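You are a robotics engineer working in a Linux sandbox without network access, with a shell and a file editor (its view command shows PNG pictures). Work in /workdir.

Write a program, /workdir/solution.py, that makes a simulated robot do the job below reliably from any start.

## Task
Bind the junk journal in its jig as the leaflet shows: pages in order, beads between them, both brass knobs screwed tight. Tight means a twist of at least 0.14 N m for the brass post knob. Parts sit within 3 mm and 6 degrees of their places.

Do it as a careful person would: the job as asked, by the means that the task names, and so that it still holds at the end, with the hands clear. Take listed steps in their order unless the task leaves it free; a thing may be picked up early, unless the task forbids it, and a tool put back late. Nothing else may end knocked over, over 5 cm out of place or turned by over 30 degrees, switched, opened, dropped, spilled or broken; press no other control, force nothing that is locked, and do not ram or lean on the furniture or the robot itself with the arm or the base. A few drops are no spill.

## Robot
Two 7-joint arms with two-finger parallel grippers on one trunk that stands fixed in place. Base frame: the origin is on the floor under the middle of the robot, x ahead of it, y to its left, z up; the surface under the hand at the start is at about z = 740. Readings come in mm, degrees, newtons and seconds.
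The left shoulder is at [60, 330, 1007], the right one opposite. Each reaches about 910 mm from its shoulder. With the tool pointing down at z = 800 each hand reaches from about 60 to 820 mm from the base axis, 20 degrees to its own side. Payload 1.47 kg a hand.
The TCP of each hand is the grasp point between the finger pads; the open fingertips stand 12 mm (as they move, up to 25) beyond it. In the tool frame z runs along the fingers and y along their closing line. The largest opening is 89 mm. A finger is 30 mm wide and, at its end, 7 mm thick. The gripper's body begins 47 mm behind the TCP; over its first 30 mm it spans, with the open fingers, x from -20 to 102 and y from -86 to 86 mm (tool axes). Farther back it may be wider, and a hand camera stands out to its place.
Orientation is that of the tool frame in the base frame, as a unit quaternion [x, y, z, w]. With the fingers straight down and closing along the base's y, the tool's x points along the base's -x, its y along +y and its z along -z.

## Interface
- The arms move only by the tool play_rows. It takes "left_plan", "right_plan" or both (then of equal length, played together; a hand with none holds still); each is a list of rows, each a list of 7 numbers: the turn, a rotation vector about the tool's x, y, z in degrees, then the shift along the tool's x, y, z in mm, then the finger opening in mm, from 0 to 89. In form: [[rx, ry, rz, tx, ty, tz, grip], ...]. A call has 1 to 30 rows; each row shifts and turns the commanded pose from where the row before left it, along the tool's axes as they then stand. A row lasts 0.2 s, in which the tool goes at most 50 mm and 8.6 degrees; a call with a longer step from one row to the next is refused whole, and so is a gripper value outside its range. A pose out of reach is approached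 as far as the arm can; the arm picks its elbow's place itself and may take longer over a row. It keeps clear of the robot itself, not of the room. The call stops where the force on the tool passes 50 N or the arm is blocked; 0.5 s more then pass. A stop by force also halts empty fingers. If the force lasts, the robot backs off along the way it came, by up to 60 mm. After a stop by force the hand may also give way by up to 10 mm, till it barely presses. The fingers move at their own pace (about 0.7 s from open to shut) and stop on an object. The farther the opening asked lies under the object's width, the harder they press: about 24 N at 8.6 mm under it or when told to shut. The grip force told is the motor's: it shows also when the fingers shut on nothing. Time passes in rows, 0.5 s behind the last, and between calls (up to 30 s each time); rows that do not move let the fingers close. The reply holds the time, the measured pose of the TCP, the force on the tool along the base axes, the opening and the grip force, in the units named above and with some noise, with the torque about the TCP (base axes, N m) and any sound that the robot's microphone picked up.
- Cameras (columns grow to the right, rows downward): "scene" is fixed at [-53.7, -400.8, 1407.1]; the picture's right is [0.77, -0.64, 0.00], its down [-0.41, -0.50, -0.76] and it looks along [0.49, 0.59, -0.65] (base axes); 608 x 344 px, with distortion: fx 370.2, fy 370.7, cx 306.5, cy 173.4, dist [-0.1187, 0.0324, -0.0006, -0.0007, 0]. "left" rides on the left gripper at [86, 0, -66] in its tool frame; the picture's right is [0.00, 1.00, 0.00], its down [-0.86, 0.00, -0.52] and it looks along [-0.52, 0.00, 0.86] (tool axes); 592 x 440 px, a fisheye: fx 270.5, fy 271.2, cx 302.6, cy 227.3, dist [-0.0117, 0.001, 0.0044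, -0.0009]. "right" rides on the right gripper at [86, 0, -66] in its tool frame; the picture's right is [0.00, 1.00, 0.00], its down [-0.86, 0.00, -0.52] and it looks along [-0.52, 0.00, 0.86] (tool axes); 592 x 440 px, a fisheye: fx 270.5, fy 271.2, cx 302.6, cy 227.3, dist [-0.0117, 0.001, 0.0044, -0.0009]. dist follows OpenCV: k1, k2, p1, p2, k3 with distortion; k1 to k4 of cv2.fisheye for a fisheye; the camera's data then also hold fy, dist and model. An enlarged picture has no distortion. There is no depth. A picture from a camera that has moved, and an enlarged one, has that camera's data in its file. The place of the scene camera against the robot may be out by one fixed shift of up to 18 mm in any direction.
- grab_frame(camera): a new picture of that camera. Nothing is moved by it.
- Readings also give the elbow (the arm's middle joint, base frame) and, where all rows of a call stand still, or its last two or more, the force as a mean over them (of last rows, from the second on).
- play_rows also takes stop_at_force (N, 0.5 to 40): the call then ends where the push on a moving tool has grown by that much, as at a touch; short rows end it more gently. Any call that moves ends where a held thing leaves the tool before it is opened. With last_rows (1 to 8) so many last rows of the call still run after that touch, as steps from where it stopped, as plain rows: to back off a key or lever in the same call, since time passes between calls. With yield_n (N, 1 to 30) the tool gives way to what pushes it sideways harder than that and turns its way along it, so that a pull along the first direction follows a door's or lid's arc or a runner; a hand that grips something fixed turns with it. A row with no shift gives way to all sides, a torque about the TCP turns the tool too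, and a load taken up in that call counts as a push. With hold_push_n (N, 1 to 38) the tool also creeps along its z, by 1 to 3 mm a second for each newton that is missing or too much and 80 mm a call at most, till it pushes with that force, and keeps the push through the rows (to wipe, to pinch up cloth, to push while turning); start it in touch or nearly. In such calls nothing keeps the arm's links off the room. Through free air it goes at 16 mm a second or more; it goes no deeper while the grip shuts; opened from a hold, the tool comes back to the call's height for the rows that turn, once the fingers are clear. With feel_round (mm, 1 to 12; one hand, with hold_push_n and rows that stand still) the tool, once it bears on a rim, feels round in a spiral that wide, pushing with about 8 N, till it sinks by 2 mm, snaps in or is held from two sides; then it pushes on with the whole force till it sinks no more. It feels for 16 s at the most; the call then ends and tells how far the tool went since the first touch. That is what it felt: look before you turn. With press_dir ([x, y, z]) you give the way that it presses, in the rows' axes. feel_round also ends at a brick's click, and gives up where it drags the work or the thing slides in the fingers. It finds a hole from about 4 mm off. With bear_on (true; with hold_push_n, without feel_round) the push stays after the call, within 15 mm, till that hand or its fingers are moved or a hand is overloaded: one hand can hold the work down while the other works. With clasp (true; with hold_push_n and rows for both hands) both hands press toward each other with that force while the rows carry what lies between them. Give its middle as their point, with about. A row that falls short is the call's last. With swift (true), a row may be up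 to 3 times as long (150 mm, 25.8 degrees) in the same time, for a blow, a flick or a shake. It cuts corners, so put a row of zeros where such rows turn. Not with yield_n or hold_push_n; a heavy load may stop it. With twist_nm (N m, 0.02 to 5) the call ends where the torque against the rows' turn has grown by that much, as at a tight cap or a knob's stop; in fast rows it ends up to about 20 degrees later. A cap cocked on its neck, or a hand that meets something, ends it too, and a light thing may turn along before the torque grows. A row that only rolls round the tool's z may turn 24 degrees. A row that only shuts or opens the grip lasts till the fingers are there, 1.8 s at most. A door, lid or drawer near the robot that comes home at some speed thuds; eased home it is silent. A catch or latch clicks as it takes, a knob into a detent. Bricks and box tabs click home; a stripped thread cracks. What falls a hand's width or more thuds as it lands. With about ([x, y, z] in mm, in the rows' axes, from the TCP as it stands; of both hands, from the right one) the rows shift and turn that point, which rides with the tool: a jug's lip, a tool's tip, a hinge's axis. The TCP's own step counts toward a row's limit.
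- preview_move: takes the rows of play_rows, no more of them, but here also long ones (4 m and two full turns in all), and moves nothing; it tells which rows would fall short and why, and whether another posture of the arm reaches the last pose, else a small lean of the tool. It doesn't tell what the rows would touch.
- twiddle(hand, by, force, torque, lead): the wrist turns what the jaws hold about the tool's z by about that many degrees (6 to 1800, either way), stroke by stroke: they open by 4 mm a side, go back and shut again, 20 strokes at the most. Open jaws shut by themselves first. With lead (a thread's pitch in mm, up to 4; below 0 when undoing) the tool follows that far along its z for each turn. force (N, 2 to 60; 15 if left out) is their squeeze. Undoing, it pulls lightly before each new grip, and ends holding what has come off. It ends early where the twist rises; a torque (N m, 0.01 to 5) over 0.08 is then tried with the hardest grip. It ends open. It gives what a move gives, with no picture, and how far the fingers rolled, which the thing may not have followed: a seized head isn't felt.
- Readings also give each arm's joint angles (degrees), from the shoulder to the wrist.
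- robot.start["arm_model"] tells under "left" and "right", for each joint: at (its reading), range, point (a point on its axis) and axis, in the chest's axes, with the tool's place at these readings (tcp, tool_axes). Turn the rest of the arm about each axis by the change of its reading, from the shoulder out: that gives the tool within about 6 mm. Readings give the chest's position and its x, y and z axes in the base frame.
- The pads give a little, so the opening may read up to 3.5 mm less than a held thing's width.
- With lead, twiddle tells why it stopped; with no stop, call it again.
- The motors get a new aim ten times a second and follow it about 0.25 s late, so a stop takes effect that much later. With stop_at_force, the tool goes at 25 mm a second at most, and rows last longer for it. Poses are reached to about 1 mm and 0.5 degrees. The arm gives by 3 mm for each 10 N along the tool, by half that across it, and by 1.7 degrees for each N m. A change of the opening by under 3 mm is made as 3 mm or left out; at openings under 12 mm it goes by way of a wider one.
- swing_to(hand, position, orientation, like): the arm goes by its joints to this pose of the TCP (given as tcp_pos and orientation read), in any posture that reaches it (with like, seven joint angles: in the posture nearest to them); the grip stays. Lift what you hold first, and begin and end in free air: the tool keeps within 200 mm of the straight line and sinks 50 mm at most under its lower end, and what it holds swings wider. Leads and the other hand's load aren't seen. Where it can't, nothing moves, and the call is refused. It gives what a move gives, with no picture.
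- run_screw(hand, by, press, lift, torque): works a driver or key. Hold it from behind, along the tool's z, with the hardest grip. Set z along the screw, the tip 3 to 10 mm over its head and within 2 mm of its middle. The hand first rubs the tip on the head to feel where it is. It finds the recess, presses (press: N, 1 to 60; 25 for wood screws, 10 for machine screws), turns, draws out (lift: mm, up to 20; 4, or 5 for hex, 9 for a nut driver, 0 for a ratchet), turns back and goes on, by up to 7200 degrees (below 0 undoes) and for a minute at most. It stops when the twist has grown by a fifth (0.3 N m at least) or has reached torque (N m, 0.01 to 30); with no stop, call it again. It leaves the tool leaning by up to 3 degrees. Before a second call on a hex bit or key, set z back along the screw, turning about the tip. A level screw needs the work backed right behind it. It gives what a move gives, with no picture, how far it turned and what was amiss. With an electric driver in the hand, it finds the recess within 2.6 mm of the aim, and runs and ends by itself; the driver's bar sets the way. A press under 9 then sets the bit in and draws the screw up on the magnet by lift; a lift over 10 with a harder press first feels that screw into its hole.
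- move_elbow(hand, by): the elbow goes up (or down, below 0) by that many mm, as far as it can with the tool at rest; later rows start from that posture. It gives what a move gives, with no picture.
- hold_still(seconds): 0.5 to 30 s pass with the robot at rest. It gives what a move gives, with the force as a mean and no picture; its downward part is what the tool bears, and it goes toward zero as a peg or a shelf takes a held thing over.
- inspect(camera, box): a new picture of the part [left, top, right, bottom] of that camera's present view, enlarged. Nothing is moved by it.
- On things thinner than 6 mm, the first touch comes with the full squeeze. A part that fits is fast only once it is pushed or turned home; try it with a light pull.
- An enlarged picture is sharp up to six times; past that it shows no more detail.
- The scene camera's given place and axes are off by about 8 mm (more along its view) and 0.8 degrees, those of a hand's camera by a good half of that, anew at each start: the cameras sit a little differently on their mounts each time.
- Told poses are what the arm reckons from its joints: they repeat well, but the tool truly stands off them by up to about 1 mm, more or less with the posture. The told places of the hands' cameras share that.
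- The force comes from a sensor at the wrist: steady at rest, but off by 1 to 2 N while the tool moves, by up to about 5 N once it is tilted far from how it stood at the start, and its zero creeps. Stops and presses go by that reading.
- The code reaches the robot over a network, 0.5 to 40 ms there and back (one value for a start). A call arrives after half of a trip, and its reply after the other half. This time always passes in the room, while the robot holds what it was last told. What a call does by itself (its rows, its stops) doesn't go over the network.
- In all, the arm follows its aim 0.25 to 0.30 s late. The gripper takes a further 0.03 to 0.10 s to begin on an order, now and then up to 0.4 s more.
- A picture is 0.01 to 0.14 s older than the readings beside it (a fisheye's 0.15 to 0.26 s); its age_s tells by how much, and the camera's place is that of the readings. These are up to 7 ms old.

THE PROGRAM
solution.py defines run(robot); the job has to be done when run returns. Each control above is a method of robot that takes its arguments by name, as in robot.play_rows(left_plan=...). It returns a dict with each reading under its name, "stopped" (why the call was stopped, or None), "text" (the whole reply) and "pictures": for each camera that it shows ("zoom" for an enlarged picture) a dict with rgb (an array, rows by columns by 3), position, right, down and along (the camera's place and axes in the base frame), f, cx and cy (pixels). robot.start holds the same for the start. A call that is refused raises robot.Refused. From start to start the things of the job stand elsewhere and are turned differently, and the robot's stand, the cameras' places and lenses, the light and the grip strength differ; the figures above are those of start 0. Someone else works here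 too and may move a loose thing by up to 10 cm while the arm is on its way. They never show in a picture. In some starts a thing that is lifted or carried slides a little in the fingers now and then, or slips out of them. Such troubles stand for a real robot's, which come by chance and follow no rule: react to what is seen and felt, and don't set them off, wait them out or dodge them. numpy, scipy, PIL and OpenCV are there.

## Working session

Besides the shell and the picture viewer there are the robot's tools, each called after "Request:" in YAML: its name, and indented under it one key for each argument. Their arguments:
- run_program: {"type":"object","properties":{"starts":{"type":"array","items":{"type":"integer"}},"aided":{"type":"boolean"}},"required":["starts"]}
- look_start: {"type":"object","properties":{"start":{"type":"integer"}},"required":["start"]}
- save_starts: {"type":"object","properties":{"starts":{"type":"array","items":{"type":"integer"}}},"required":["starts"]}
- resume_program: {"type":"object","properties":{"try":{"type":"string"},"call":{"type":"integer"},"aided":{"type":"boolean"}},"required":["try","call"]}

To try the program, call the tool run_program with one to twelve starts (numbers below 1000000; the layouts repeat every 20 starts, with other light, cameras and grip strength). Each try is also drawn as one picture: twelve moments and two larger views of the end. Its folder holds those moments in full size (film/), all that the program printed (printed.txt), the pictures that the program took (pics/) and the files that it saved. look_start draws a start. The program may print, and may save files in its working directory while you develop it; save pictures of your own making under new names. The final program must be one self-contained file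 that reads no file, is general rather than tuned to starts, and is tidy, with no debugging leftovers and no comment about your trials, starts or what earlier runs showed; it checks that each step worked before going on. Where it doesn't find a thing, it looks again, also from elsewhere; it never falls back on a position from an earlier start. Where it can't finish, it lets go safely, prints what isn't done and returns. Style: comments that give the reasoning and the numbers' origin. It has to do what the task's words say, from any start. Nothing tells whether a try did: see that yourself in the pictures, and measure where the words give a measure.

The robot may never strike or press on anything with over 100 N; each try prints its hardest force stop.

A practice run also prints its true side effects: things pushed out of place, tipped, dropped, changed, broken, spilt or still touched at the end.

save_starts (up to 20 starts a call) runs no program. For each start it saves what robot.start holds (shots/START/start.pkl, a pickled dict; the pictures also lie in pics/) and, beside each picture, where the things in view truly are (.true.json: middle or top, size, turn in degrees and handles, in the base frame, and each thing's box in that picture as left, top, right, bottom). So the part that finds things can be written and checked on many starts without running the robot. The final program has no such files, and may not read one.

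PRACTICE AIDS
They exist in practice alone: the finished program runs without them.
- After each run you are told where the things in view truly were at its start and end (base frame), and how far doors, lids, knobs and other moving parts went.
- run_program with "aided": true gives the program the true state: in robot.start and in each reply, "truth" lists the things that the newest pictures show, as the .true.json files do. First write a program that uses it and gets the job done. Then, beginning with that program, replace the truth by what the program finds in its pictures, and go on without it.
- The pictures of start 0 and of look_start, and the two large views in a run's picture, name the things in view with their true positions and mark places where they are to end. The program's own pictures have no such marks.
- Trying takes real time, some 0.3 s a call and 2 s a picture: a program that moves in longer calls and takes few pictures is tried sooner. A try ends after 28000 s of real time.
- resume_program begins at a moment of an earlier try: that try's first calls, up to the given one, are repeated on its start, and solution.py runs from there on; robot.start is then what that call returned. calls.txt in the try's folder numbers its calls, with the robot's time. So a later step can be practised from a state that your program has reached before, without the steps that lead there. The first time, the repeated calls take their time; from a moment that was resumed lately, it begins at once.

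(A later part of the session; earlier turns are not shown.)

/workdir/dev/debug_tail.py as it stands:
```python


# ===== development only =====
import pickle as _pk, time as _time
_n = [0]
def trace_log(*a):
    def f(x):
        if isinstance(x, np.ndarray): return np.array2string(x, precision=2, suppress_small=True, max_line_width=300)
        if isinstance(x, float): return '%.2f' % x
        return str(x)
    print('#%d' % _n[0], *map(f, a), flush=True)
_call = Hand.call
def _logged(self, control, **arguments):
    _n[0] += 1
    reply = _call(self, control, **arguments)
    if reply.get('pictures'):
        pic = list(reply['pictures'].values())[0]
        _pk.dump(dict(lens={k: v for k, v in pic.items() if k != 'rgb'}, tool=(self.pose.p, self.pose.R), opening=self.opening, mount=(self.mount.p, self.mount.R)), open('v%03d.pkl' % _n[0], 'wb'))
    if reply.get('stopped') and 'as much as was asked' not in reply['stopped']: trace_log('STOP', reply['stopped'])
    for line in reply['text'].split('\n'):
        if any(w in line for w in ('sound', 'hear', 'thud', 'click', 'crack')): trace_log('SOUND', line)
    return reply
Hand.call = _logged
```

Request:
run_program:
  starts: [0]

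```text
start 0: the program crashed; ended at 139 s after 98 calls; force stops 0; side effects: jj bead5 is still touched; picture: runs/011_start0/film.png
truly, at the start (base frame, mm): spacer bead middle [272.0, 62.0, 750.0], turned -90.0 degrees; spacer bead middle [275.0, 23.0, 750.0], turned 11.0 degrees; cream journal page middle [428.0, 418.0, 751.0], turned -90.0 degrees; spacer bead middle [271.0, -42.0, 750.0], turned -90.0 degrees; spacer bead middle [271.0, -94.0, 750.0], turned -90.0 degrees; pink journal page middle [301.0, 568.0, 751.0], turned -90.0 degrees; spacer bead middle [284.0, -161.0, 750.0], turned 76.0 degrees; spacer bead middle [324.0, 61.0, 750.0], turned -90.0 degrees; blue journal page middle [429.0, 568.0, 751.0], turned -90.0 degrees; spacer bead middle [340.0, 3.0, 750.0], turned 151.0 degrees; spacer bead middle [323.0, -43.0, 750.0], turned -90.0 degrees; brown journal page middle [300.0, 418.0, 751.0], turned -90.0 degrees; spacer bead middle [323.0, -95.0, 750.0], turned -90.0 degrees; spacer bead middle [322.0, -147.0, 750.0], turned -90.0 degrees; front cover middle [436.0, 6.0, 753.0], turned -90.0 degrees; brass post knob middle [406.0, -119.0, 752.0], turned 90.0 degrees
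truly, at the end (base frame, mm): spacer bead middle [454.0, 271.0, 762.0], turned 11.0 degrees; cream journal page middle [424.0, 218.0, 772.0], turned -89.0 degrees; spacer bead middle [271.0, -42.0, 750.0], turned -90.0 degrees; spacer bead middle [271.0, -94.0, 750.0], turned -90.0 degrees; pink journal page middle [301.0, 568.0, 751.0], turned -90.0 degrees; spacer bead middle [284.0, -161.0, 750.0], turned 76.0 degrees; spacer bead middle [393.0, 270.0, 817.0], turned -90.0 degrees; blue journal page middle [429.0, 568.0, 751.0], turned -90.0 degrees; spacer bead middle [340.0, 3.0, 750.0], turned 151.0 degrees; spacer bead middle [323.0, -43.0, 750.0], turned -90.0 degrees; brown journal page middle [300.0, 418.0, 751.0], turned -90.0 degrees; spacer bead middle [323.0, -95.0, 750.0], turned -90.0 degrees; spacer bead middle [322.0, -147.0, 750.0], turned -90.0 degrees; front cover middle [436.0, 6.0, 753.0], turned -90.0 degrees; brass post knob middle [406.0, -119.0, 752.0], turned 90.0 degrees; brass post knob middle [466.0, -120.0, 752.0], turned 90.0 degrees
1.34 758.  ] [424.82 271.59 758.  ] -0.30
#23 pucks [(0.65, 270, -43), (0.61, 269, -95), (0.59, 321, -95), (0.57, 321, -147), (0.56, 283, -162), (0.56, 321, -44), (0.49, 273, 21), (0.49, 339, 1), (0.44, 271, 60), (0.32, 322, 59)]
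#25 take bead [271.8  60.9 755. ] [272.03  61.35 753.94] -0.00
#28 grip False [ 0.37 -1.15 -0.24] 18.80 [-0.1, -0.6, 3.5]
#30 held [-0.04 -0.03 17.3 ] [-0.38 -1.14  0.24] [ 0.   -0.16  0.  ] jig [0.13 0.39 0.  ] 0.00
#36 settled False [0.49 0.41 0.6 ] -0.04
#39 seated True [ 0.03 -0.83 -1.  ] [0.2, 0.2, 0.5]
#43 pucks [(0.61, 269, -43), (0.59, 268, -95), (0.51, 281, -162), (0.49, 320, -44), (0.47, 320, -95), (0.46, 272, 21), (0.43, 319, -147), (0.38, 338, 1), (0.29, 322, 59)]
#45 take bead [272.8  21.8 755. ] [274.65  22.58 753.5 ] -0.00
#48 grip False [0.75 0.42 0.4 ] 18.80 [0.4, 0.0, 0.9]
#50 held [ 0.38 -0.02 17.45] [-0.38  0.4  -0.25] [ 0.   -0.36 -0.  ] jig [-0.18 -0.03  0.  ] 0.00
#56 settled False [ 0.55 -0.21  0.05] 0.30
#59 seated True [ 0.15 -0.4  -1.25] [0.3, -0.2, 0.4]
#63 sight cream page 0.90 [425.8 467.9 748. ] -0.00
#65 take cream page [425.8 467.9 748. ] [428.7  469.1  747.74] -0.43
#68 grip False [0.19 0.19 0.33] 24.00 [0.4, -0.3, 0.7]
#70 held [ 0.66 91.87 26.13] [ 0.16 -0.09  0.22] [-0.16  0.17  0.02] jig [-1.2  -1.83  0.  ] 0.88
#76 settled False [ 1.16 -0.01  0.06] -0.41
#79 seated True [-0.58  0.25  0.25] [-0.1, 0.1, 0.9]
#83 pucks [(0.59, 282, -161), (0.57, 269, -94), (0.53, 269, -43), (0.49, 320, -146), (0.46, 320, -95), (0.41, 321, -43), (0.37, 322, 60), (0.35, 338, 2)]
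#85 take bead [322.8   60.02 755.  ] [323.91  61.14 753.72] -0.00
#88 grip True [ 0.29 -0.94  0.18] 18.80 [-0.2, -0.4, 1.7]
#90 held [-0.47 -0.06 17.88] [-0.73 -1.03  0.4 ] [-0.   -0.37 -0.  ] jig [-0.11  0.27  0.  ] 0.00
#96 settled False [-0.03 -0.1   0.31] 0.33
#98 seated True [ 0.18 -0.91 42.01] [0.0, 0.4, 1.3]
Traceback (most recent call last):
  File "solution.py", line 981, in run
    Binder(robot).bind()
    ~~~~~~~~~~~~~~~~~~^^
  File "solution.py", line 975, in bind
    self.thread(BEAD, post, self.take(BEAD))
    ~~~~~~~~~~~^^^^^^^^^^^^^^^^^^^^^^^^^^^^^
  File "solution.py", line 962, in thread
    raise Miss(f"the {part.name} did not slide down to its seat")
<run_path>.Miss: the bead did not slide down to its seat
```

```bash
cd /workdir/dev; cat build.sh; wc -l src/*.py; cat src/00_head.py src/10_vision.py
```

```text
#!/bin/bash
cd /workdir/dev; cat src/*.py > ../solution.py; [ "$1" = final ] || cat debug_tail.py $1 >> ../solution.py; python3 -m py_compile ../solution.py && rm -rf ../__pycache__
  106 src/00_head.py
  331 src/10_vision.py
  112 src/20_find.py
  143 src/30_hand.py
   76 src/40_measure.py
  213 src/50_job.py
  981 total
"""Binds the junk journal in its jig, as the leaflet shows."""

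import math
from dataclasses import dataclass
from functools import partial

import cv2
import numpy as np
from scipy.optimize import least_squares
from scipy.spatial.transform import Rotation

# --------------------------------------------------------------------------------------
# The kit. Lengths are in mm, measured on calibrated close-ups and by touch.
#
# A leaf (page or cover) has its origin on its top face, midway between its two holes. Its x
# runs along the spine, its y from the button toward the spine. The jig has the frame of the
# back cover in it. A bead or knob has its origin in the middle of its top.
# --------------------------------------------------------------------------------------


@dataclass(frozen=True)
class Leaf:
    name: str
    corners: tuple          # (low x, low y), (high x, high y)
    height: float           # of the board itself
    radius: float           # of its button, by which it is carried
    button_height: float
    scrap_turn: float       # degrees by which its white scrap is glued on askew
    colour: tuple           # this and the next two: RGB in daylight, for finding it
    button_colour: tuple
    motif: tuple            # blots on the scrap: (x, y, half length, half width, colour)


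@dataclass(frozen=True)
class Puck:
    name: str
    radius: float
    height: float


PAGE_CORNERS = ((-49.5, -119.0), (49.5, 15.0))
COVER_CORNERS = ((-52.5, -122.0), (52.5, 18.0))
TRAY_BROWN, SCRAP_WHITE, TEAL = (132, 104, 76), (200, 203, 200), (62, 98, 112)
FOLIAGE = (-11, -43, 7, 14, (125, 150, 120))

CREAM = Leaf("cream page", PAGE_CORNERS, 2.0, 12.0, 9.0, -2.0, (196, 198, 180), (150, 152, 140),
             ((-10, -42, 14, 17, (120, 145, 118)), (12, -47, 19, 9, (115, 140, 112))))
PINK = Leaf("pink page", PAGE_CORNERS, 2.0, 12.0, 9.0, -1.0, (190, 142, 154), (125, 92, 104),
            ((15, -47, 14, 14, (185, 115, 105)), FOLIAGE))
BLUE = Leaf("blue page", PAGE_CORNERS, 2.0, 12.0, 9.0, 0.0, (108, 145, 190), (72, 98, 130),
            ((9, -45, 9, 22, (70, 105, 160)), (-5, -45, 9, 15, (70, 105, 160))))
BROWN = Leaf("brown page", PAGE_CORNERS, 2.0, 12.0, 9.0, 1.0, (130, 104, 76), (88, 69, 57),
             ((19, -46, 12, 10, (152, 58, 84)), FOLIAGE))
FRONT = Leaf("front cover", COVER_CORNERS, 3.0, 14.0, 11.0, 2.0, TEAL, (92, 70, 58),
             ((15, -46, 14, 14, (135, 115, 175)), FOLIAGE))
BACK = Leaf("back cover", COVER_CORNERS, 3.0, 12.0, 9.0, 0.0, TEAL, (92, 70, 58), ())
BEAD = Puck("bead", 9.5, 9.0)
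KNOB = Puck("knob", 11.0, 13.0)

# The leaflet's steps 3, 5, 7, 9 and 11. Two beads go on before each; the knobs are step 12.
LEAVES = (CREAM, PINK, BLUE, BROWN, FRONT)

POST_X = (-30.0, 30.0)
POST_RADIUS, POST_HEIGHT = 2.42, 65.0
HOLE_RADIUS = 3.2
BUTTON_Y = -92.0
DOT_OFFSET, DOT_RADIUS, DOT_DEPTH = 2.5, 1.0, 1.2
SCRAP_Y, SCRAP_HALF = -45.0, np.array([40.0, 28.0])
BEAD_BORE, BEAD_BEVEL = 3.25, 1.0
KNOB_FLAT = 10.0
JIG_BLOCK = 28.0            # length of the corner blocks along the back cover's rim
JIG_MARGIN = 14.0           # the jig's base stands out this far round the back cover
BACK_BEVEL = 0.8
TABLE_Z = 740.0             # given with the robot; what matters is felt again by touch
TRAY_Z, BACK_Z = TABLE_Z + 6.0, TABLE_Z + 18.0

# --------------------------------------------------------------------------------------
# The robot
# --------------------------------------------------------------------------------------

FINGERS_DOWN = np.diag([-1.0, 1.0, -1.0])
FINGER_WIDTH = 30.0
# A finger's thickness against the distance back from its tip, with 2 mm to spare.
FINGER_PROFILE = ((0.0, 10.0, 12.0, 30.0, 45.0), (9.0, 9.0, 14.0, 18.0, 45.0))
FISHEYE_CIRCLE = 290.0      # radius of the lit part of a hand camera's picture, in pixels
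FAINT_EDGE = 2.0            # grey levels a pixel: about twice what the grain alone gives
# Pointing down, a hand gets about 715 mm from its shoulder's axis; keep off full stretch.
REACH = 695.0
TIP_GAP = 0.8               # fingertips stay this far over the surface that a part lies on
POST_GAP = 12.0             # whatever travels over the jig stays this far over the posts


def finger_reach(opening):
    """How far the fingertips stand beyond the TCP, as felt on the table at these openings."""
    return float(np.interp(opening, (0, 14, 19, 28, 35, 45, 60, 89),
                           (24.3, 25.4, 25.5, 25.2, 24.7, 24.0, 21.3, 12.3)))


class Miss(Exception):
    """One attempt at a step went wrong; the step can be tried again."""


class GiveUp(Exception):
    """The job cannot be finished."""


# --------------------------------------------------------------------------------------
# Geometry
# --------------------------------------------------------------------------------------

def spin(degrees):
    """The matrix of a turn about z."""
    return turn([0.0, 0.0, degrees])


def turn(vector):
    """The matrix of a rotation vector in degrees."""
    return Rotation.from_rotvec(np.radians(vector)).as_matrix()


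def wrap(degrees):
    return (degrees + 180.0) % 360.0 - 180.0


def unit(v):
    return v / (np.linalg.norm(v, axis=-1, keepdims=True) + 1e-12)


class Pose:
    """A place `p` and axes `R` (columns). Called with local points, it gives outer ones."""

    def __init__(self, p, R=None):
        self.p = np.array(p, float)
        self.R = np.eye(3) if R is None else np.array(R, float)

    def __call__(self, points):
        return np.asarray(points, float) @ self.R.T + self.p

    def __matmul__(self, other):
        return Pose(self(other.p), self.R @ other.R)

    def inverse(self):
        return Pose(-self.R.T @ self.p, self.R.T)

    def moved(self, step):
        """Shifted by step[:3] and turned about its own origin by step[3:] (outer axes)."""
        return Pose(self.p + step[:3], turn(step[3:6]) @ self.R)

    @property
    def yaw(self):
        return math.degrees(math.atan2(-self.R[0, 1], self.R[1, 1]))

    @property
    def tilt(self):
        return math.degrees(math.acos(min(1.0, abs(self.R[2, 2]))))


# --------------------------------------------------------------------------------------
# Pictures
# --------------------------------------------------------------------------------------

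class View:
    """A hand camera's picture (fisheye or enlarged) with the hand's state at that moment."""

    def __init__(self, picture, tool, opening, mount):
        self.rgb = picture["rgb"].astype(np.float32)
        self.lens = {k: v for k, v in picture.items() if k != "rgb"}
        self.tool, self.opening = tool, opening
        self.camera = tool @ mount
        self.smooth = cv2.GaussianBlur(self.rgb, (0, 0), 0.9)

    def project(self, points):
        lens = self.lens
        x, y, z = np.moveaxis(self.camera.inverse()(points), -1, 0)
        if lens.get("model") == "fisheye":
            r = np.hypot(x, y) + 1e-9
            a = np.arctan2(r, z)
            scale = a * np.polyval([*lens["dist"][::-1], 1.0], a * a) / r
        else:
            scale = 1.0 / np.maximum(z, 1e-3)
        return np.stack([lens["cx"] + lens["f"] * x * scale,
                         lens["cy"] + lens.get("fy", lens["f"]) * y * scale], -1)

    def scale(self, point):
        """Pixels per mm at a point."""
        across = self.project(np.array([point, point + self.camera.R[:, 0]]))
        return float(np.linalg.norm(across[1] - across[0]))

    def shows(self, points, margin=3.0):
        """Which points lie in the picture and are not behind the hand's own fingers or body."""
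        uv = self.project(points)
        rows, cols = self.rgb.shape[:2]
        seen = (uv > margin).all(-1) & (uv < [cols - 1 - margin, rows - 1 - margin]).all(-1)
        if self.lens.get("model") == "fisheye":
            centre = [self.lens["cx"], self.lens["cy"]]
            seen &= np.linalg.norm(uv - centre, axis=-1) < FISHEYE_CIRCLE - margin
        to_tool = self.tool.inverse()
        eye = to_tool(self.camera.p)
        sight = to_tool(points) - eye
        half, tip = self.opening / 2, finger_reach(self.opening)
        for x in (16.0, 5.0, -5.0, -16.0):
            part = (x - eye[0]) / np.minimum(sight[..., 0], -1e-6)
            y = np.abs(eye[1] + part * sight[..., 1])
            back = tip - (eye[2] + part * sight[..., 2])
            thick = np.interp(back, *FINGER_PROFILE)
            finger = (back > -1.0) & (y > half - 1.0) & (y < half + thick)
            seen &= ~((part < 1.0) & (finger | (back > 45.0) & (y < 75.0)))
        return seen

    @staticmethod
    def sample(image, uv):
        uv = uv.astype(np.float32)
        return cv2.remap(image, uv[..., 0], uv[..., 1], cv2.INTER_LINEAR,
                         borderMode=cv2.BORDER_REPLICATE)

    def colour(self, points):
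        """The median colour at those of the points that show, or None."""
        points = points[self.shows(points)]
        if len(points) < 3:
            return None
        return np.median(self.sample(self.smooth, self.project(points)[None])[0], axis=0)


# --------------------------------------------------------------------------------------
# Edge models. An outline is a function of the eye's place in the thing's own frame. It
# returns groups of edge points, each with the edge's direction there.
# --------------------------------------------------------------------------------------

def ring(centre, radius, count):
    a = (np.arange(count) + 0.5) * 2 * np.pi / count
    out = np.stack([np.cos(a), np.sin(a), 0 * a], 1)
    return np.array(centre, float) + radius * out, np.cross([0, 0, 1.0], out)


def stretch(a, b, count):
    a, b = np.array(a, float), np.array(b, float)
    return np.linspace(a, b, count), np.tile(unit(b - a), (count, 1))


def brink(edge, eye, hollow=False):
    """The part of a face's counterclockwise rim whose wall the eye cannot see. Only there is
    the rim a single clean edge; elsewhere the wall's foot runs close beside it."""
    points, along = edge
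    outward = np.cross(along, [0, 0, 1.0]) * (-1 if hollow else 1)
    hidden = (outward * unit(eye - points)).sum(1) < 0.03
    return points[hidden], along[hidden]


def join(edges):
    return tuple(np.concatenate(part) for part in zip(*edges))


def sides(low, high, z, inset, count):
    """The four sides of a rectangle, counterclockwise, without their ends."""
    (x0, y0), (x1, y1) = low, high
    return [stretch([x0 + inset, y0, z], [x1 - inset, y0, z], count),
            stretch([x1, y0 + inset, z], [x1, y1 - inset, z], count),
            stretch([x1 - inset, y1, z], [x0 + inset, y1, z], count),
            stretch([x0, y1 - inset, z], [x0, y0 + inset, z], count)]


def flanks(foot, radius, low, high, eye, count):
    """The two lines along which the eye's sight grazes an upright cylinder."""
    toward = (eye - foot)[:2]
    aside = math.acos(min(1.0, radius / np.linalg.norm(toward)))
    edges = []
    for a in math.atan2(toward[1], toward[0]) + np.array([-aside, aside]):
        at = foot + radius * np.array([math.cos(a), math.sin(a), 0.0])
        edges.append(stretch(at + [0, 0, low], at + [0, 0, high], count))
    return join(edges)


def post_outline(eye, bare, top=(0.0, 0.0, 0.0)):
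    """A post, from the top of its domed tip: the flanks over `bare` mm, and the dome."""
    top = np.array(top, float)
    centre = top - [0, 0, POST_RADIUS]
    sight = unit(eye - centre)
    side = unit(np.cross(sight, [0, 0, 1.0]))
    up = np.cross(side, sight)
    a = np.linspace(0.1, np.pi - 0.1, 20)[:, None]
    dome = (centre + POST_RADIUS * (np.cos(a) * side + np.sin(a) * up),
            np.cos(a) * up - np.sin(a) * side)
    return [flanks(top, POST_RADIUS, -bare, -POST_RADIUS, eye, 16), dome]


def posts_outline(eye, bare):
    """Both posts, in the jig's frame."""
    return [group for x in POST_X for group in post_outline(eye, bare, (x, 0.0, POST_HEIGHT))]


def button_dots(leaf):
    return [ring([x, BUTTON_Y + y, leaf.button_height - DOT_DEPTH], DOT_RADIUS, 8)
            for x in (-DOT_OFFSET, DOT_OFFSET) for y in (-DOT_OFFSET, DOT_OFFSET)]


def jig_outline(eye):
    """The empty jig: the back cover's rim between the corner blocks, its button, the posts."""
    rim = sides(*BACK.corners, -BACK_BEVEL, JIG_BLOCK, 24)
    return [join([brink(side, eye) for side in rim]), join(button_dots(BACK)),
            *posts_outline(eye, POST_HEIGHT - 20.0)]


def leaf_outline(leaf, eye):
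    """A page or cover: its rim, its white scrap, its two holes and its button's dots."""
    rim = [brink(side, eye) for side in sides(*leaf.corners, 0.0, 8.0, 22)]
    scrap = Pose([0.0, SCRAP_Y, 0.0], spin(leaf.scrap_turn))
    points, along = join(sides(-SCRAP_HALF, SCRAP_HALF, 0.0, 2.0, 18))
    holes = [brink(ring([x, 0, 0], HOLE_RADIUS, 32), eye, hollow=True) for x in POST_X]
    return [join(rim), (scrap(points), along @ scrap.R.T), join(holes), join(button_dots(leaf))]


def bead_outline(eye):
    """A bead, from the middle of its top: the bore's rim and the far half of the shoulder."""
    return [ring([0, 0, 0], BEAD_BORE, 40),
            brink(ring([0, 0, -BEAD_BEVEL], BEAD.radius, 64), eye)]


def knob_outline(eye):
    """A knob, from the middle of its top: the rim of its flat top."""
    return [ring([0, 0, 0], KNOB_FLAT, 64)]


# --------------------------------------------------------------------------------------
# Fitting edge models to pictures
# --------------------------------------------------------------------------------------

def visible_edges(view, outline, pose):
    """The outline's points that show: (local points, pixels, pixel normals, group numbers)."""
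    groups = outline(pose.inverse()(view.camera.p))
    points, along = join(groups)
    group = np.concatenate([np.full(len(g[0]), i) for i, g in enumerate(groups)])
    keep = view.shows(pose(points))
    points, along, group = points[keep], along[keep], group[keep]
    uv = view.project(pose(points))
    tangent = unit(view.project(pose(points + 0.1 * along)) - uv)
    return points, uv, tangent[:, ::-1] * [1, -1], group


def nearest_steps(view, uv, normal, reach):
    """Across each expected edge, the strongest colour step within `reach` pixels, nearer
    ones preferred: (its offset in pixels, its steepness in grey levels a pixel)."""
    s = np.arange(-math.ceil(2 * reach) - 2, math.ceil(2 * reach) + 3) * 0.5
    line = uv[:, None] + s[:, None] * normal[:, None]
    tangent = (normal[:, ::-1] * [1, -1])[:, None]
    profile = sum(view.sample(view.smooth, line + k * tangent) for k in (-1, 0, 1)) / 3
    steep = np.linalg.norm(profile[:, 2:] - profile[:, :-2], axis=2)
    left, mid, right = steep[:, :-2], steep[:, 1:-1], steep[:, 2:]
    s = s[2:-2]
    merit = np.where((mid >= left) & (mid > right), mid, 0.0) * np.exp(-(s / reach) ** 2)
    at = np.arange(len(uv)), merit.argmax(1)
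    bend = np.minimum(left[at] - 2 * mid[at] + right[at], -1e-6)
    offset = s[at[1]] + 0.5 * np.clip(0.5 * (left[at] - right[at]) / bend, -1, 1)
    return offset, np.where(merit[at] > 0, mid[at], 0.0)


def trace(view, outline, pose, reach_mm):
    """Finds the outline's edges near where the pose puts them. Returns a function that gives
    their weighted misfit in mm for another pose."""
    points, uv, normal, _ = visible_edges(view, outline, pose)
    if not len(points):
        return lambda other: np.zeros(0)
    scale = view.scale(pose(points.mean(0)))
    offset, steep = nearest_steps(view, uv, normal, max(1.5, reach_mm * scale))
    found = uv + offset[:, None] * normal
    weight = steep ** 2 / (steep ** 2 + FAINT_EDGE ** 2) / scale
    return lambda other: weight * ((view.project(other(points)) - found) * normal).sum(1)


def support(view, outline, pose):
    """For each group of the outline, the share of its points in view that lie on an edge."""
    points, uv, normal, group = visible_edges(view, outline, pose)
    count = len(outline(pose.inverse()(view.camera.p)))
    if not len(points):
        return np.zeros(count)
    near = max(1.0, 0.25 * view.scale(pose(points.mean(0))))
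    offset, steep = nearest_steps(view, uv, normal, 2.5 * near)
    good = (np.abs(offset) < near) & (steep > FAINT_EDGE)
    return np.bincount(group, good, count) / np.maximum(np.bincount(group, None, count), 6)


def solve(misfit, spread, reach_mm):
    """The step of least robust misfit. `spread` is how far each unknown may be expected to
    stray (0 holds it); misfit(step) returns the edges' misfit and the unknowns' strayings."""
    spread = np.array(spread, float)
    free = spread > 0
    soft = max(0.12, 0.25 * reach_mm)

    def residuals(x):
        step = np.zeros(len(spread))
        step[free] = x
        edges, stray = misfit(step)
        robust = np.sign(edges) * np.sqrt(np.log1p((edges / soft) ** 2))
        return np.concatenate([robust, stray[free] / spread[free]])

    step = np.zeros(len(spread))
    step[free] = least_squares(residuals, step[free], max_nfev=15).x
    return step


def fit(views, outline, start, spread, reaches=(1.5, 0.8, 0.4)):
    """Draws a pose onto the edges in the views, with an ever shorter reach (mm)."""
    total = np.zeros(6)
    for reach in reaches:
        traces = [trace(view, outline, start.moved(total), reach) for view in views]

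        def misfit(step):
            pose = start.moved(total + step)
            return np.concatenate([t(pose) for t in traces]), total + step

        total = total + solve(misfit, spread, reach)
    return start.moved(total)


def search(view, outline, poses, span, pitch):
    """Of the given poses, each also shifted level on a grid of +-span mm, the one whose outline
    lies best on edges of the right direction. This gives `fit` a start that it can trust."""
    grid = np.arange(-span, span + 1e-6, pitch)
    shifts = np.stack(np.meshgrid(grid, grid, [0.0]), -1).reshape(-1, 3)
    blur = max(1.0, 0.5 * pitch * view.scale(poses[0].p))
    image = cv2.GaussianBlur(view.rgb, (0, 0), blur)
    slopes = [cv2.Sobel(image, cv2.CV_32F, *d, scale=blur / 8) for d in ((1, 0), (0, 1))]
    best, best_merit = poses[0], -np.inf
    for pose in poses:
        points, _, normal, _ = visible_edges(view, outline, pose)
        if len(points) < 12:
            continue
        uv = view.project(pose(points) + shifts[:, None])
        du, dv = (view.sample(slope, uv) for slope in slopes)
        nu, nv = normal.astype(np.float32).T[..., None]
        across = np.linalg.norm(du * nu + dv * nv, axis=2)
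        lengthwise = np.linalg.norm(du * nv - dv * nu, axis=2)
        merit = ((across - lengthwise) / (across + lengthwise + 3 * FAINT_EDGE)).mean(1)
        if merit.max() > best_merit:
            best_merit, best = merit.max(), Pose(pose.p + shifts[merit.argmax()], pose.R)
    return best
```

```bash
cd /workdir/dev; cat src/20_find.py src/30_hand.py
```

```text
# --------------------------------------------------------------------------------------
# Finding things in wide pictures, by matching painted likenesses on a plan of the table
# --------------------------------------------------------------------------------------

def plan(view, centre, half, z, pitch):
    """The picture laid flat on the level z: (image, where it is valid, its points). Columns
    run along the base's x and rows along its y."""
    x, y = (c + np.arange(-h, h + 1e-6, pitch) for c, h in zip(centre, half))
    points = np.stack(np.meshgrid(x, y, [z]), -1)[:, :, 0]
    return view.sample(view.rgb, view.project(points)), view.shows(points), points


def hues(rgb):
    """Brightness and two colour ratios as logarithms, so that a colour cast or a shadow only
    adds a constant. Brightness varies most with the light and so counts least."""
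    r, g, b = np.moveaxis(np.log(np.asarray(rgb, np.float32) + 8.0), -1, 0)
    return np.stack([0.17 * (r + g + b), r - g, b - g], -1)


def leaf_likeness(leaf, pitch):
    """A leaf with a strip of tray round it, in hues; its middle is the leaf's middle."""
    (x0, y0), (x1, y1) = leaf.corners
    margin = JIG_MARGIN if leaf is BACK else 7.0
    nx, ny = (2 * int((size / 2 + margin) / pitch) + 1 for size in (x1 - x0, y1 - y0))
    x, y = np.meshgrid(*((np.arange(4 * n) - (4 * n - 1) / 2) * pitch / 4 for n in (nx, ny)))
    y = y + (y0 + y1) / 2
    image = np.full(x.shape + (3,), TRAY_BROWN, np.float32)
    image[(abs(x) < x1) & (y > y0) & (y < y1)] = leaf.colour
    if leaf.motif:
        image[(abs(x) < SCRAP_HALF[0]) & (abs(y - SCRAP_Y) < SCRAP_HALF[1])] = SCRAP_WHITE
    for cx, cy, rx, ry, colour in leaf.motif:
        image[np.hypot((x - cx) / rx, (y - cy) / ry) < 1] = colour
    image[np.hypot(x, y - BUTTON_Y) < leaf.radius + 1] = leaf.button_colour
    return hues(cv2.resize(image, (nx, ny), interpolation=cv2.INTER_AREA))


def find_leaves(view, leaves, centre, half, z, ignore=None):
    """The best match of each leaf, lying any way round on the level z: {leaf: (score, pose)}.
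    `ignore` tells for points whether a leaf's middle cannot be there."""
    pitch = 3.0
    image, valid, points = plan(view, centre, half, z, pitch / 2)
    image = hues(cv2.GaussianBlur(image, (0, 0), 0.8))
    image[~valid] = hues(TRAY_BROWN)
    likeness = {leaf: leaf_likeness(leaf, pitch) for leaf in leaves}
    best = {leaf: (-1.0, None) for leaf in leaves}
    for angle in np.arange(-90.0, 90.0, 6.0):
        R = spin(angle)[:2, :2]
        reach = np.abs(R.T) @ half
        nx, ny = (2 * reach / pitch).astype(int) + 1
        corner = np.array(centre[:2]) - R @ reach
        to_plan = np.c_[2 * R, (corner - points[0, 0, :2]) / (pitch / 2)]
        turned = cv2.warpAffine(image, to_plan, (nx, ny), borderValue=hues(TRAY_BROWN).tolist(),
                                flags=cv2.INTER_LINEAR | cv2.WARP_INVERSE_MAP)
        # A little fixed grain keeps blank areas from matching everything perfectly.
        turned += np.random.default_rng(0).normal(0, 0.01, turned.shape).astype(np.float32)
        for leaf, template in likeness.items():
            rows, cols = template.shape[:2]
            u, v = np.meshgrid(np.arange(nx - cols + 1), np.arange(ny - rows + 1))
            middles = corner + pitch * np.stack([u + cols // 2, v + rows // 2], -1) @ R.T
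            barred = ignore(middles) if ignore else False
            for flip in (0, 180):
                score = cv2.matchTemplate(turned, template[::-1, ::-1] if flip else template,
                                          cv2.TM_CCOEFF_NORMED)
                score = np.where(barred, -1.0, score)
                at = np.unravel_index(score.argmax(), score.shape)
                if score[at] > best[leaf][0]:
                    middle = Pose([*middles[at], z], spin(angle + flip))
                    best[leaf] = float(score[at]), middle @ Pose(-leaf_middle(leaf))
    return best


def leaf_middle(leaf):
    return np.array([0.0, (leaf.corners[0][1] + leaf.corners[1][1]) / 2, 0.0])


def peaks(score, points, least, apart):
    """The places of a score map's maxima over `least`, best first."""
    top = (score >= cv2.dilate(score, np.ones((apart, apart), np.uint8))) & (score > least)
    return sorted(zip(score[top].tolist(), points[top]), key=lambda peak: -peak[0])


def find_pucks(view, puck, centre, half, z):
    """Likely beads or knobs with their tops on the level z: [(score, place)], best first."""
    image, valid, points = plan(view, centre, half, z, 1.0)
    image = hues(cv2.GaussianBlur(image, (0, 0), 0.7))
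    r = np.hypot(*np.mgrid[-16:17, -16:17])

    def mean(layer, inner, outer):
        zone = ((r >= inner) & (r < outer)).astype(np.float32)
        return cv2.filter2D(layer, -1, zone / zone.sum())

    def band(layer, inner, outer):
        middle = mean(layer, inner, outer)
        return middle, np.sqrt(np.maximum(mean(layer * layer, inner, outer) - middle ** 2, 0))

    light, red, blue = np.moveaxis(image, -1, 0)
    if puck is BEAD:
        # An even, pale ring of bare wood with a dark bore, lighter than what is round it.
        face, uneven = band(light, 4.5, 8.0)
        score = np.minimum(face - mean(light, 0.0, 2.5), 2.5 * (face - mean(light, 10.5, 14.0)))
        wooden = (mean(blue, 4.5, 8.0) < 0.1) & (mean(red, 4.5, 8.0) > -0.1)
        score = np.where(wooden, score - uneven, 0.0)
    else:
        # Brass, dull or shining, has far less blue than the wood, and about as much red.
        face, uneven = band(-blue, 0.0, 9.0)
        wood = np.maximum(mean(-blue, 13.0, 16.0), np.percentile(-blue[valid], 35))
        redness = np.abs(mean(red, 0.0, 9.0) - np.median(red[valid]))
        score = face - wood - 0.5 * uneven - np.maximum(redness - 0.15, 0.0)
    score = score * cv2.erode(valid.astype(np.uint8), np.ones((15, 15), np.uint8))
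    return peaks(score.astype(np.float32), points, 0.08, 17)


# --------------------------------------------------------------------------------------
# One arm with its gripper and camera
# --------------------------------------------------------------------------------------

def upright(place, yaw):
    """A tool pose with the fingers straight down. At yaw 0 they close along the base's y and
    the camera is on the robot's side."""
    return Pose(place, spin(yaw) @ FINGERS_DOWN)


def raised(pose, by):
    return Pose(pose.p + [0.0, 0.0, by], pose.R)


def at_height(pose, z):
    return raised(pose, z - pose.p[2])


def wrist_yaw(yaw):
    """A yaw as the wrist must take it: its range lies almost wholly on the positive side."""
    return (yaw + 45.0) % 360.0 - 45.0


class Hand:
    def __init__(self, robot, readings, side):
        self.robot, self.readings, self.side = robot, readings, side
        self.order = self.opening
        self.home = self.pose
        self.shoulder = np.add(readings["chest position"], readings["arm_model"][side]["point"][0])
        picture = readings["pictures"][side]
        axes = np.array([picture[axis] for axis in ("right", "down", "along")]).T
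        camera = Pose(picture["position"], Rotation.from_matrix(axes).as_matrix())
        self.mount = self.pose.inverse() @ camera

    @property
    def pose(self):
        axes = Rotation.from_quat(self.readings[self.side + "_orientation"]).as_matrix()
        return Pose(self.readings[self.side + "_tcp_pos"], axes)

    @property
    def opening(self):
        return self.readings[self.side + "_grip_width"]

    def stretch(self, place):
        return float(np.linalg.norm(place[:2] - self.shoulder[:2]))

    def within_reach(self, place):
        """The nearest place to this one that the hand gets to while pointing down."""
        away = np.append(place[:2] - self.shoulder[:2], 0.0)
        return place + unit(away) * (np.clip(self.stretch(place), 230.0, REACH - 15.0)
                                     - self.stretch(place))

    # ---- moving ----

    def call(self, control, **arguments):
        reply = getattr(self.robot, control)(**arguments)
        self.readings.update(reply)
        return reply

    def play(self, rows, **options):
        """Plays rows of six numbers at the ordered opening; tells whether they were stopped."""
        for first in range(0, len(rows), 30):
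            plan_rows = [[*map(float, row), float(self.order)] for row in rows[first:first + 30]]
            if self.call("play_rows", **{self.side + "_plan": plan_rows}, **options)["stopped"]:
                return True
        return False

    @staticmethod
    def rows(start, end, step):
        """Rows along the straight line between two poses, at most `step` mm and 8 degrees each."""
        swing = wrist_yaw(end.yaw) - wrist_yaw(start.yaw)
        if abs(swing) > 150.0:
            half = Pose((start.p + end.p) / 2, spin(swing / 2) @ start.R)
            return Hand.rows(start, half, step) + Hand.rows(half, end, step)
        twist = Rotation.from_matrix(start.R.T @ end.R).as_rotvec(degrees=True)
        shift = end.p - start.p
        count = math.ceil(max(1.0, np.linalg.norm(shift) / step, np.linalg.norm(twist) / 8.0))
        return [[*twist / count, *(start.R @ turn(twist * i / count)).T @ shift / count]
                for i in range(count)]

    def go(self, *poses, step=40.0):
        """Through free air by way of the poses. Two rows of rest end it, as a picture is up to
        0.26 s old and has to show the hand standing still."""
        for _ in range(3):
            way = (self.pose,) + poses
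            rows = [row for a, b in zip(way, way[1:]) for row in self.rows(a, b, step)]
            stopped = self.play(rows + [[0.0] * 6] * 2)
            off = self.pose.inverse() @ poses[-1]
            if np.linalg.norm(off.p) < 2.5 and Rotation.from_matrix(off.R).magnitude() < 0.02:
                return
            if stopped and "force" in self.readings["stopped"]:
                break
            poses = poses[-1:]
        raise Miss(f"the {self.side} hand did not get to {np.round(poses[-1].p)}")

    def feel(self, target, step, force):
        """Toward the target till the push grows by `force`; tells whether it touched. The stop
        comes 0.25 s late, so the step per row sets how hard the touch gets."""
        return self.play(self.rows(self.pose, target, step), stop_at_force=force)

    def settle(self, target, drop):
        """Comes down the last `drop` mm to the target in single steps, steering by the readings.
        The arm ignores orders under about 1 mm and ends long ones up to 1 mm off, but follows
        small corrections that ride on a 1.2 mm step down."""
        for height in np.arange(drop - 1.2, -0.1, -1.2):
            now = self.pose
            aside = 0.7 * (target.p - now.p)
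            aside[2] = min(-1.0, target.p[2] + height - now.p[2])
            twist = 0.5 * Rotation.from_matrix(now.R.T @ target.R).as_rotvec(degrees=True)
            if self.play([[*twist, *now.R.T @ aside]], stop_at_force=3.0):
                return True
        return False

    def grip(self, opening):
        self.order = opening
        self.play([[0.0] * 6] * 2)

    def holds(self, part):
        """The pads give, so the opening reads up to 3.5 mm under the width of what they hold."""
        return self.order < self.opening - 2.0 and -4.5 < self.opening - 2 * part.radius < 1.5

    # ---- looking ----

    def view(self, picture):
        return View(picture, self.pose, self.opening, self.mount)

    def wide(self):
        return self.view(self.call("grab_frame", camera=self.side)["pictures"][self.side])

    def close_up(self, points, margin):
        """An enlarged picture of the points, with `margin` mm round them."""
        fisheye = self.view(self.robot.start["pictures"][self.side])
        rows, cols = fisheye.rgb.shape[:2]
        points = np.array(points, float).reshape(-1, 3)
        uv = fisheye.project(points)
        # Under a sixth of the picture's width, enlarging shows no more detail.
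        half = np.ptp(uv, axis=0).max() / 2 + margin * fisheye.scale(points.mean(0))
        half = min(max(half, cols / 12), rows / 2)
        middle = np.clip((uv.min(0) + uv.max(0)) / 2, half, [cols - half, rows - half])
        box = [int(v) for v in (*middle - half, *middle + half)]
        return self.view(self.call("inspect", camera=self.side, box=box)["pictures"]["zoom"])
```

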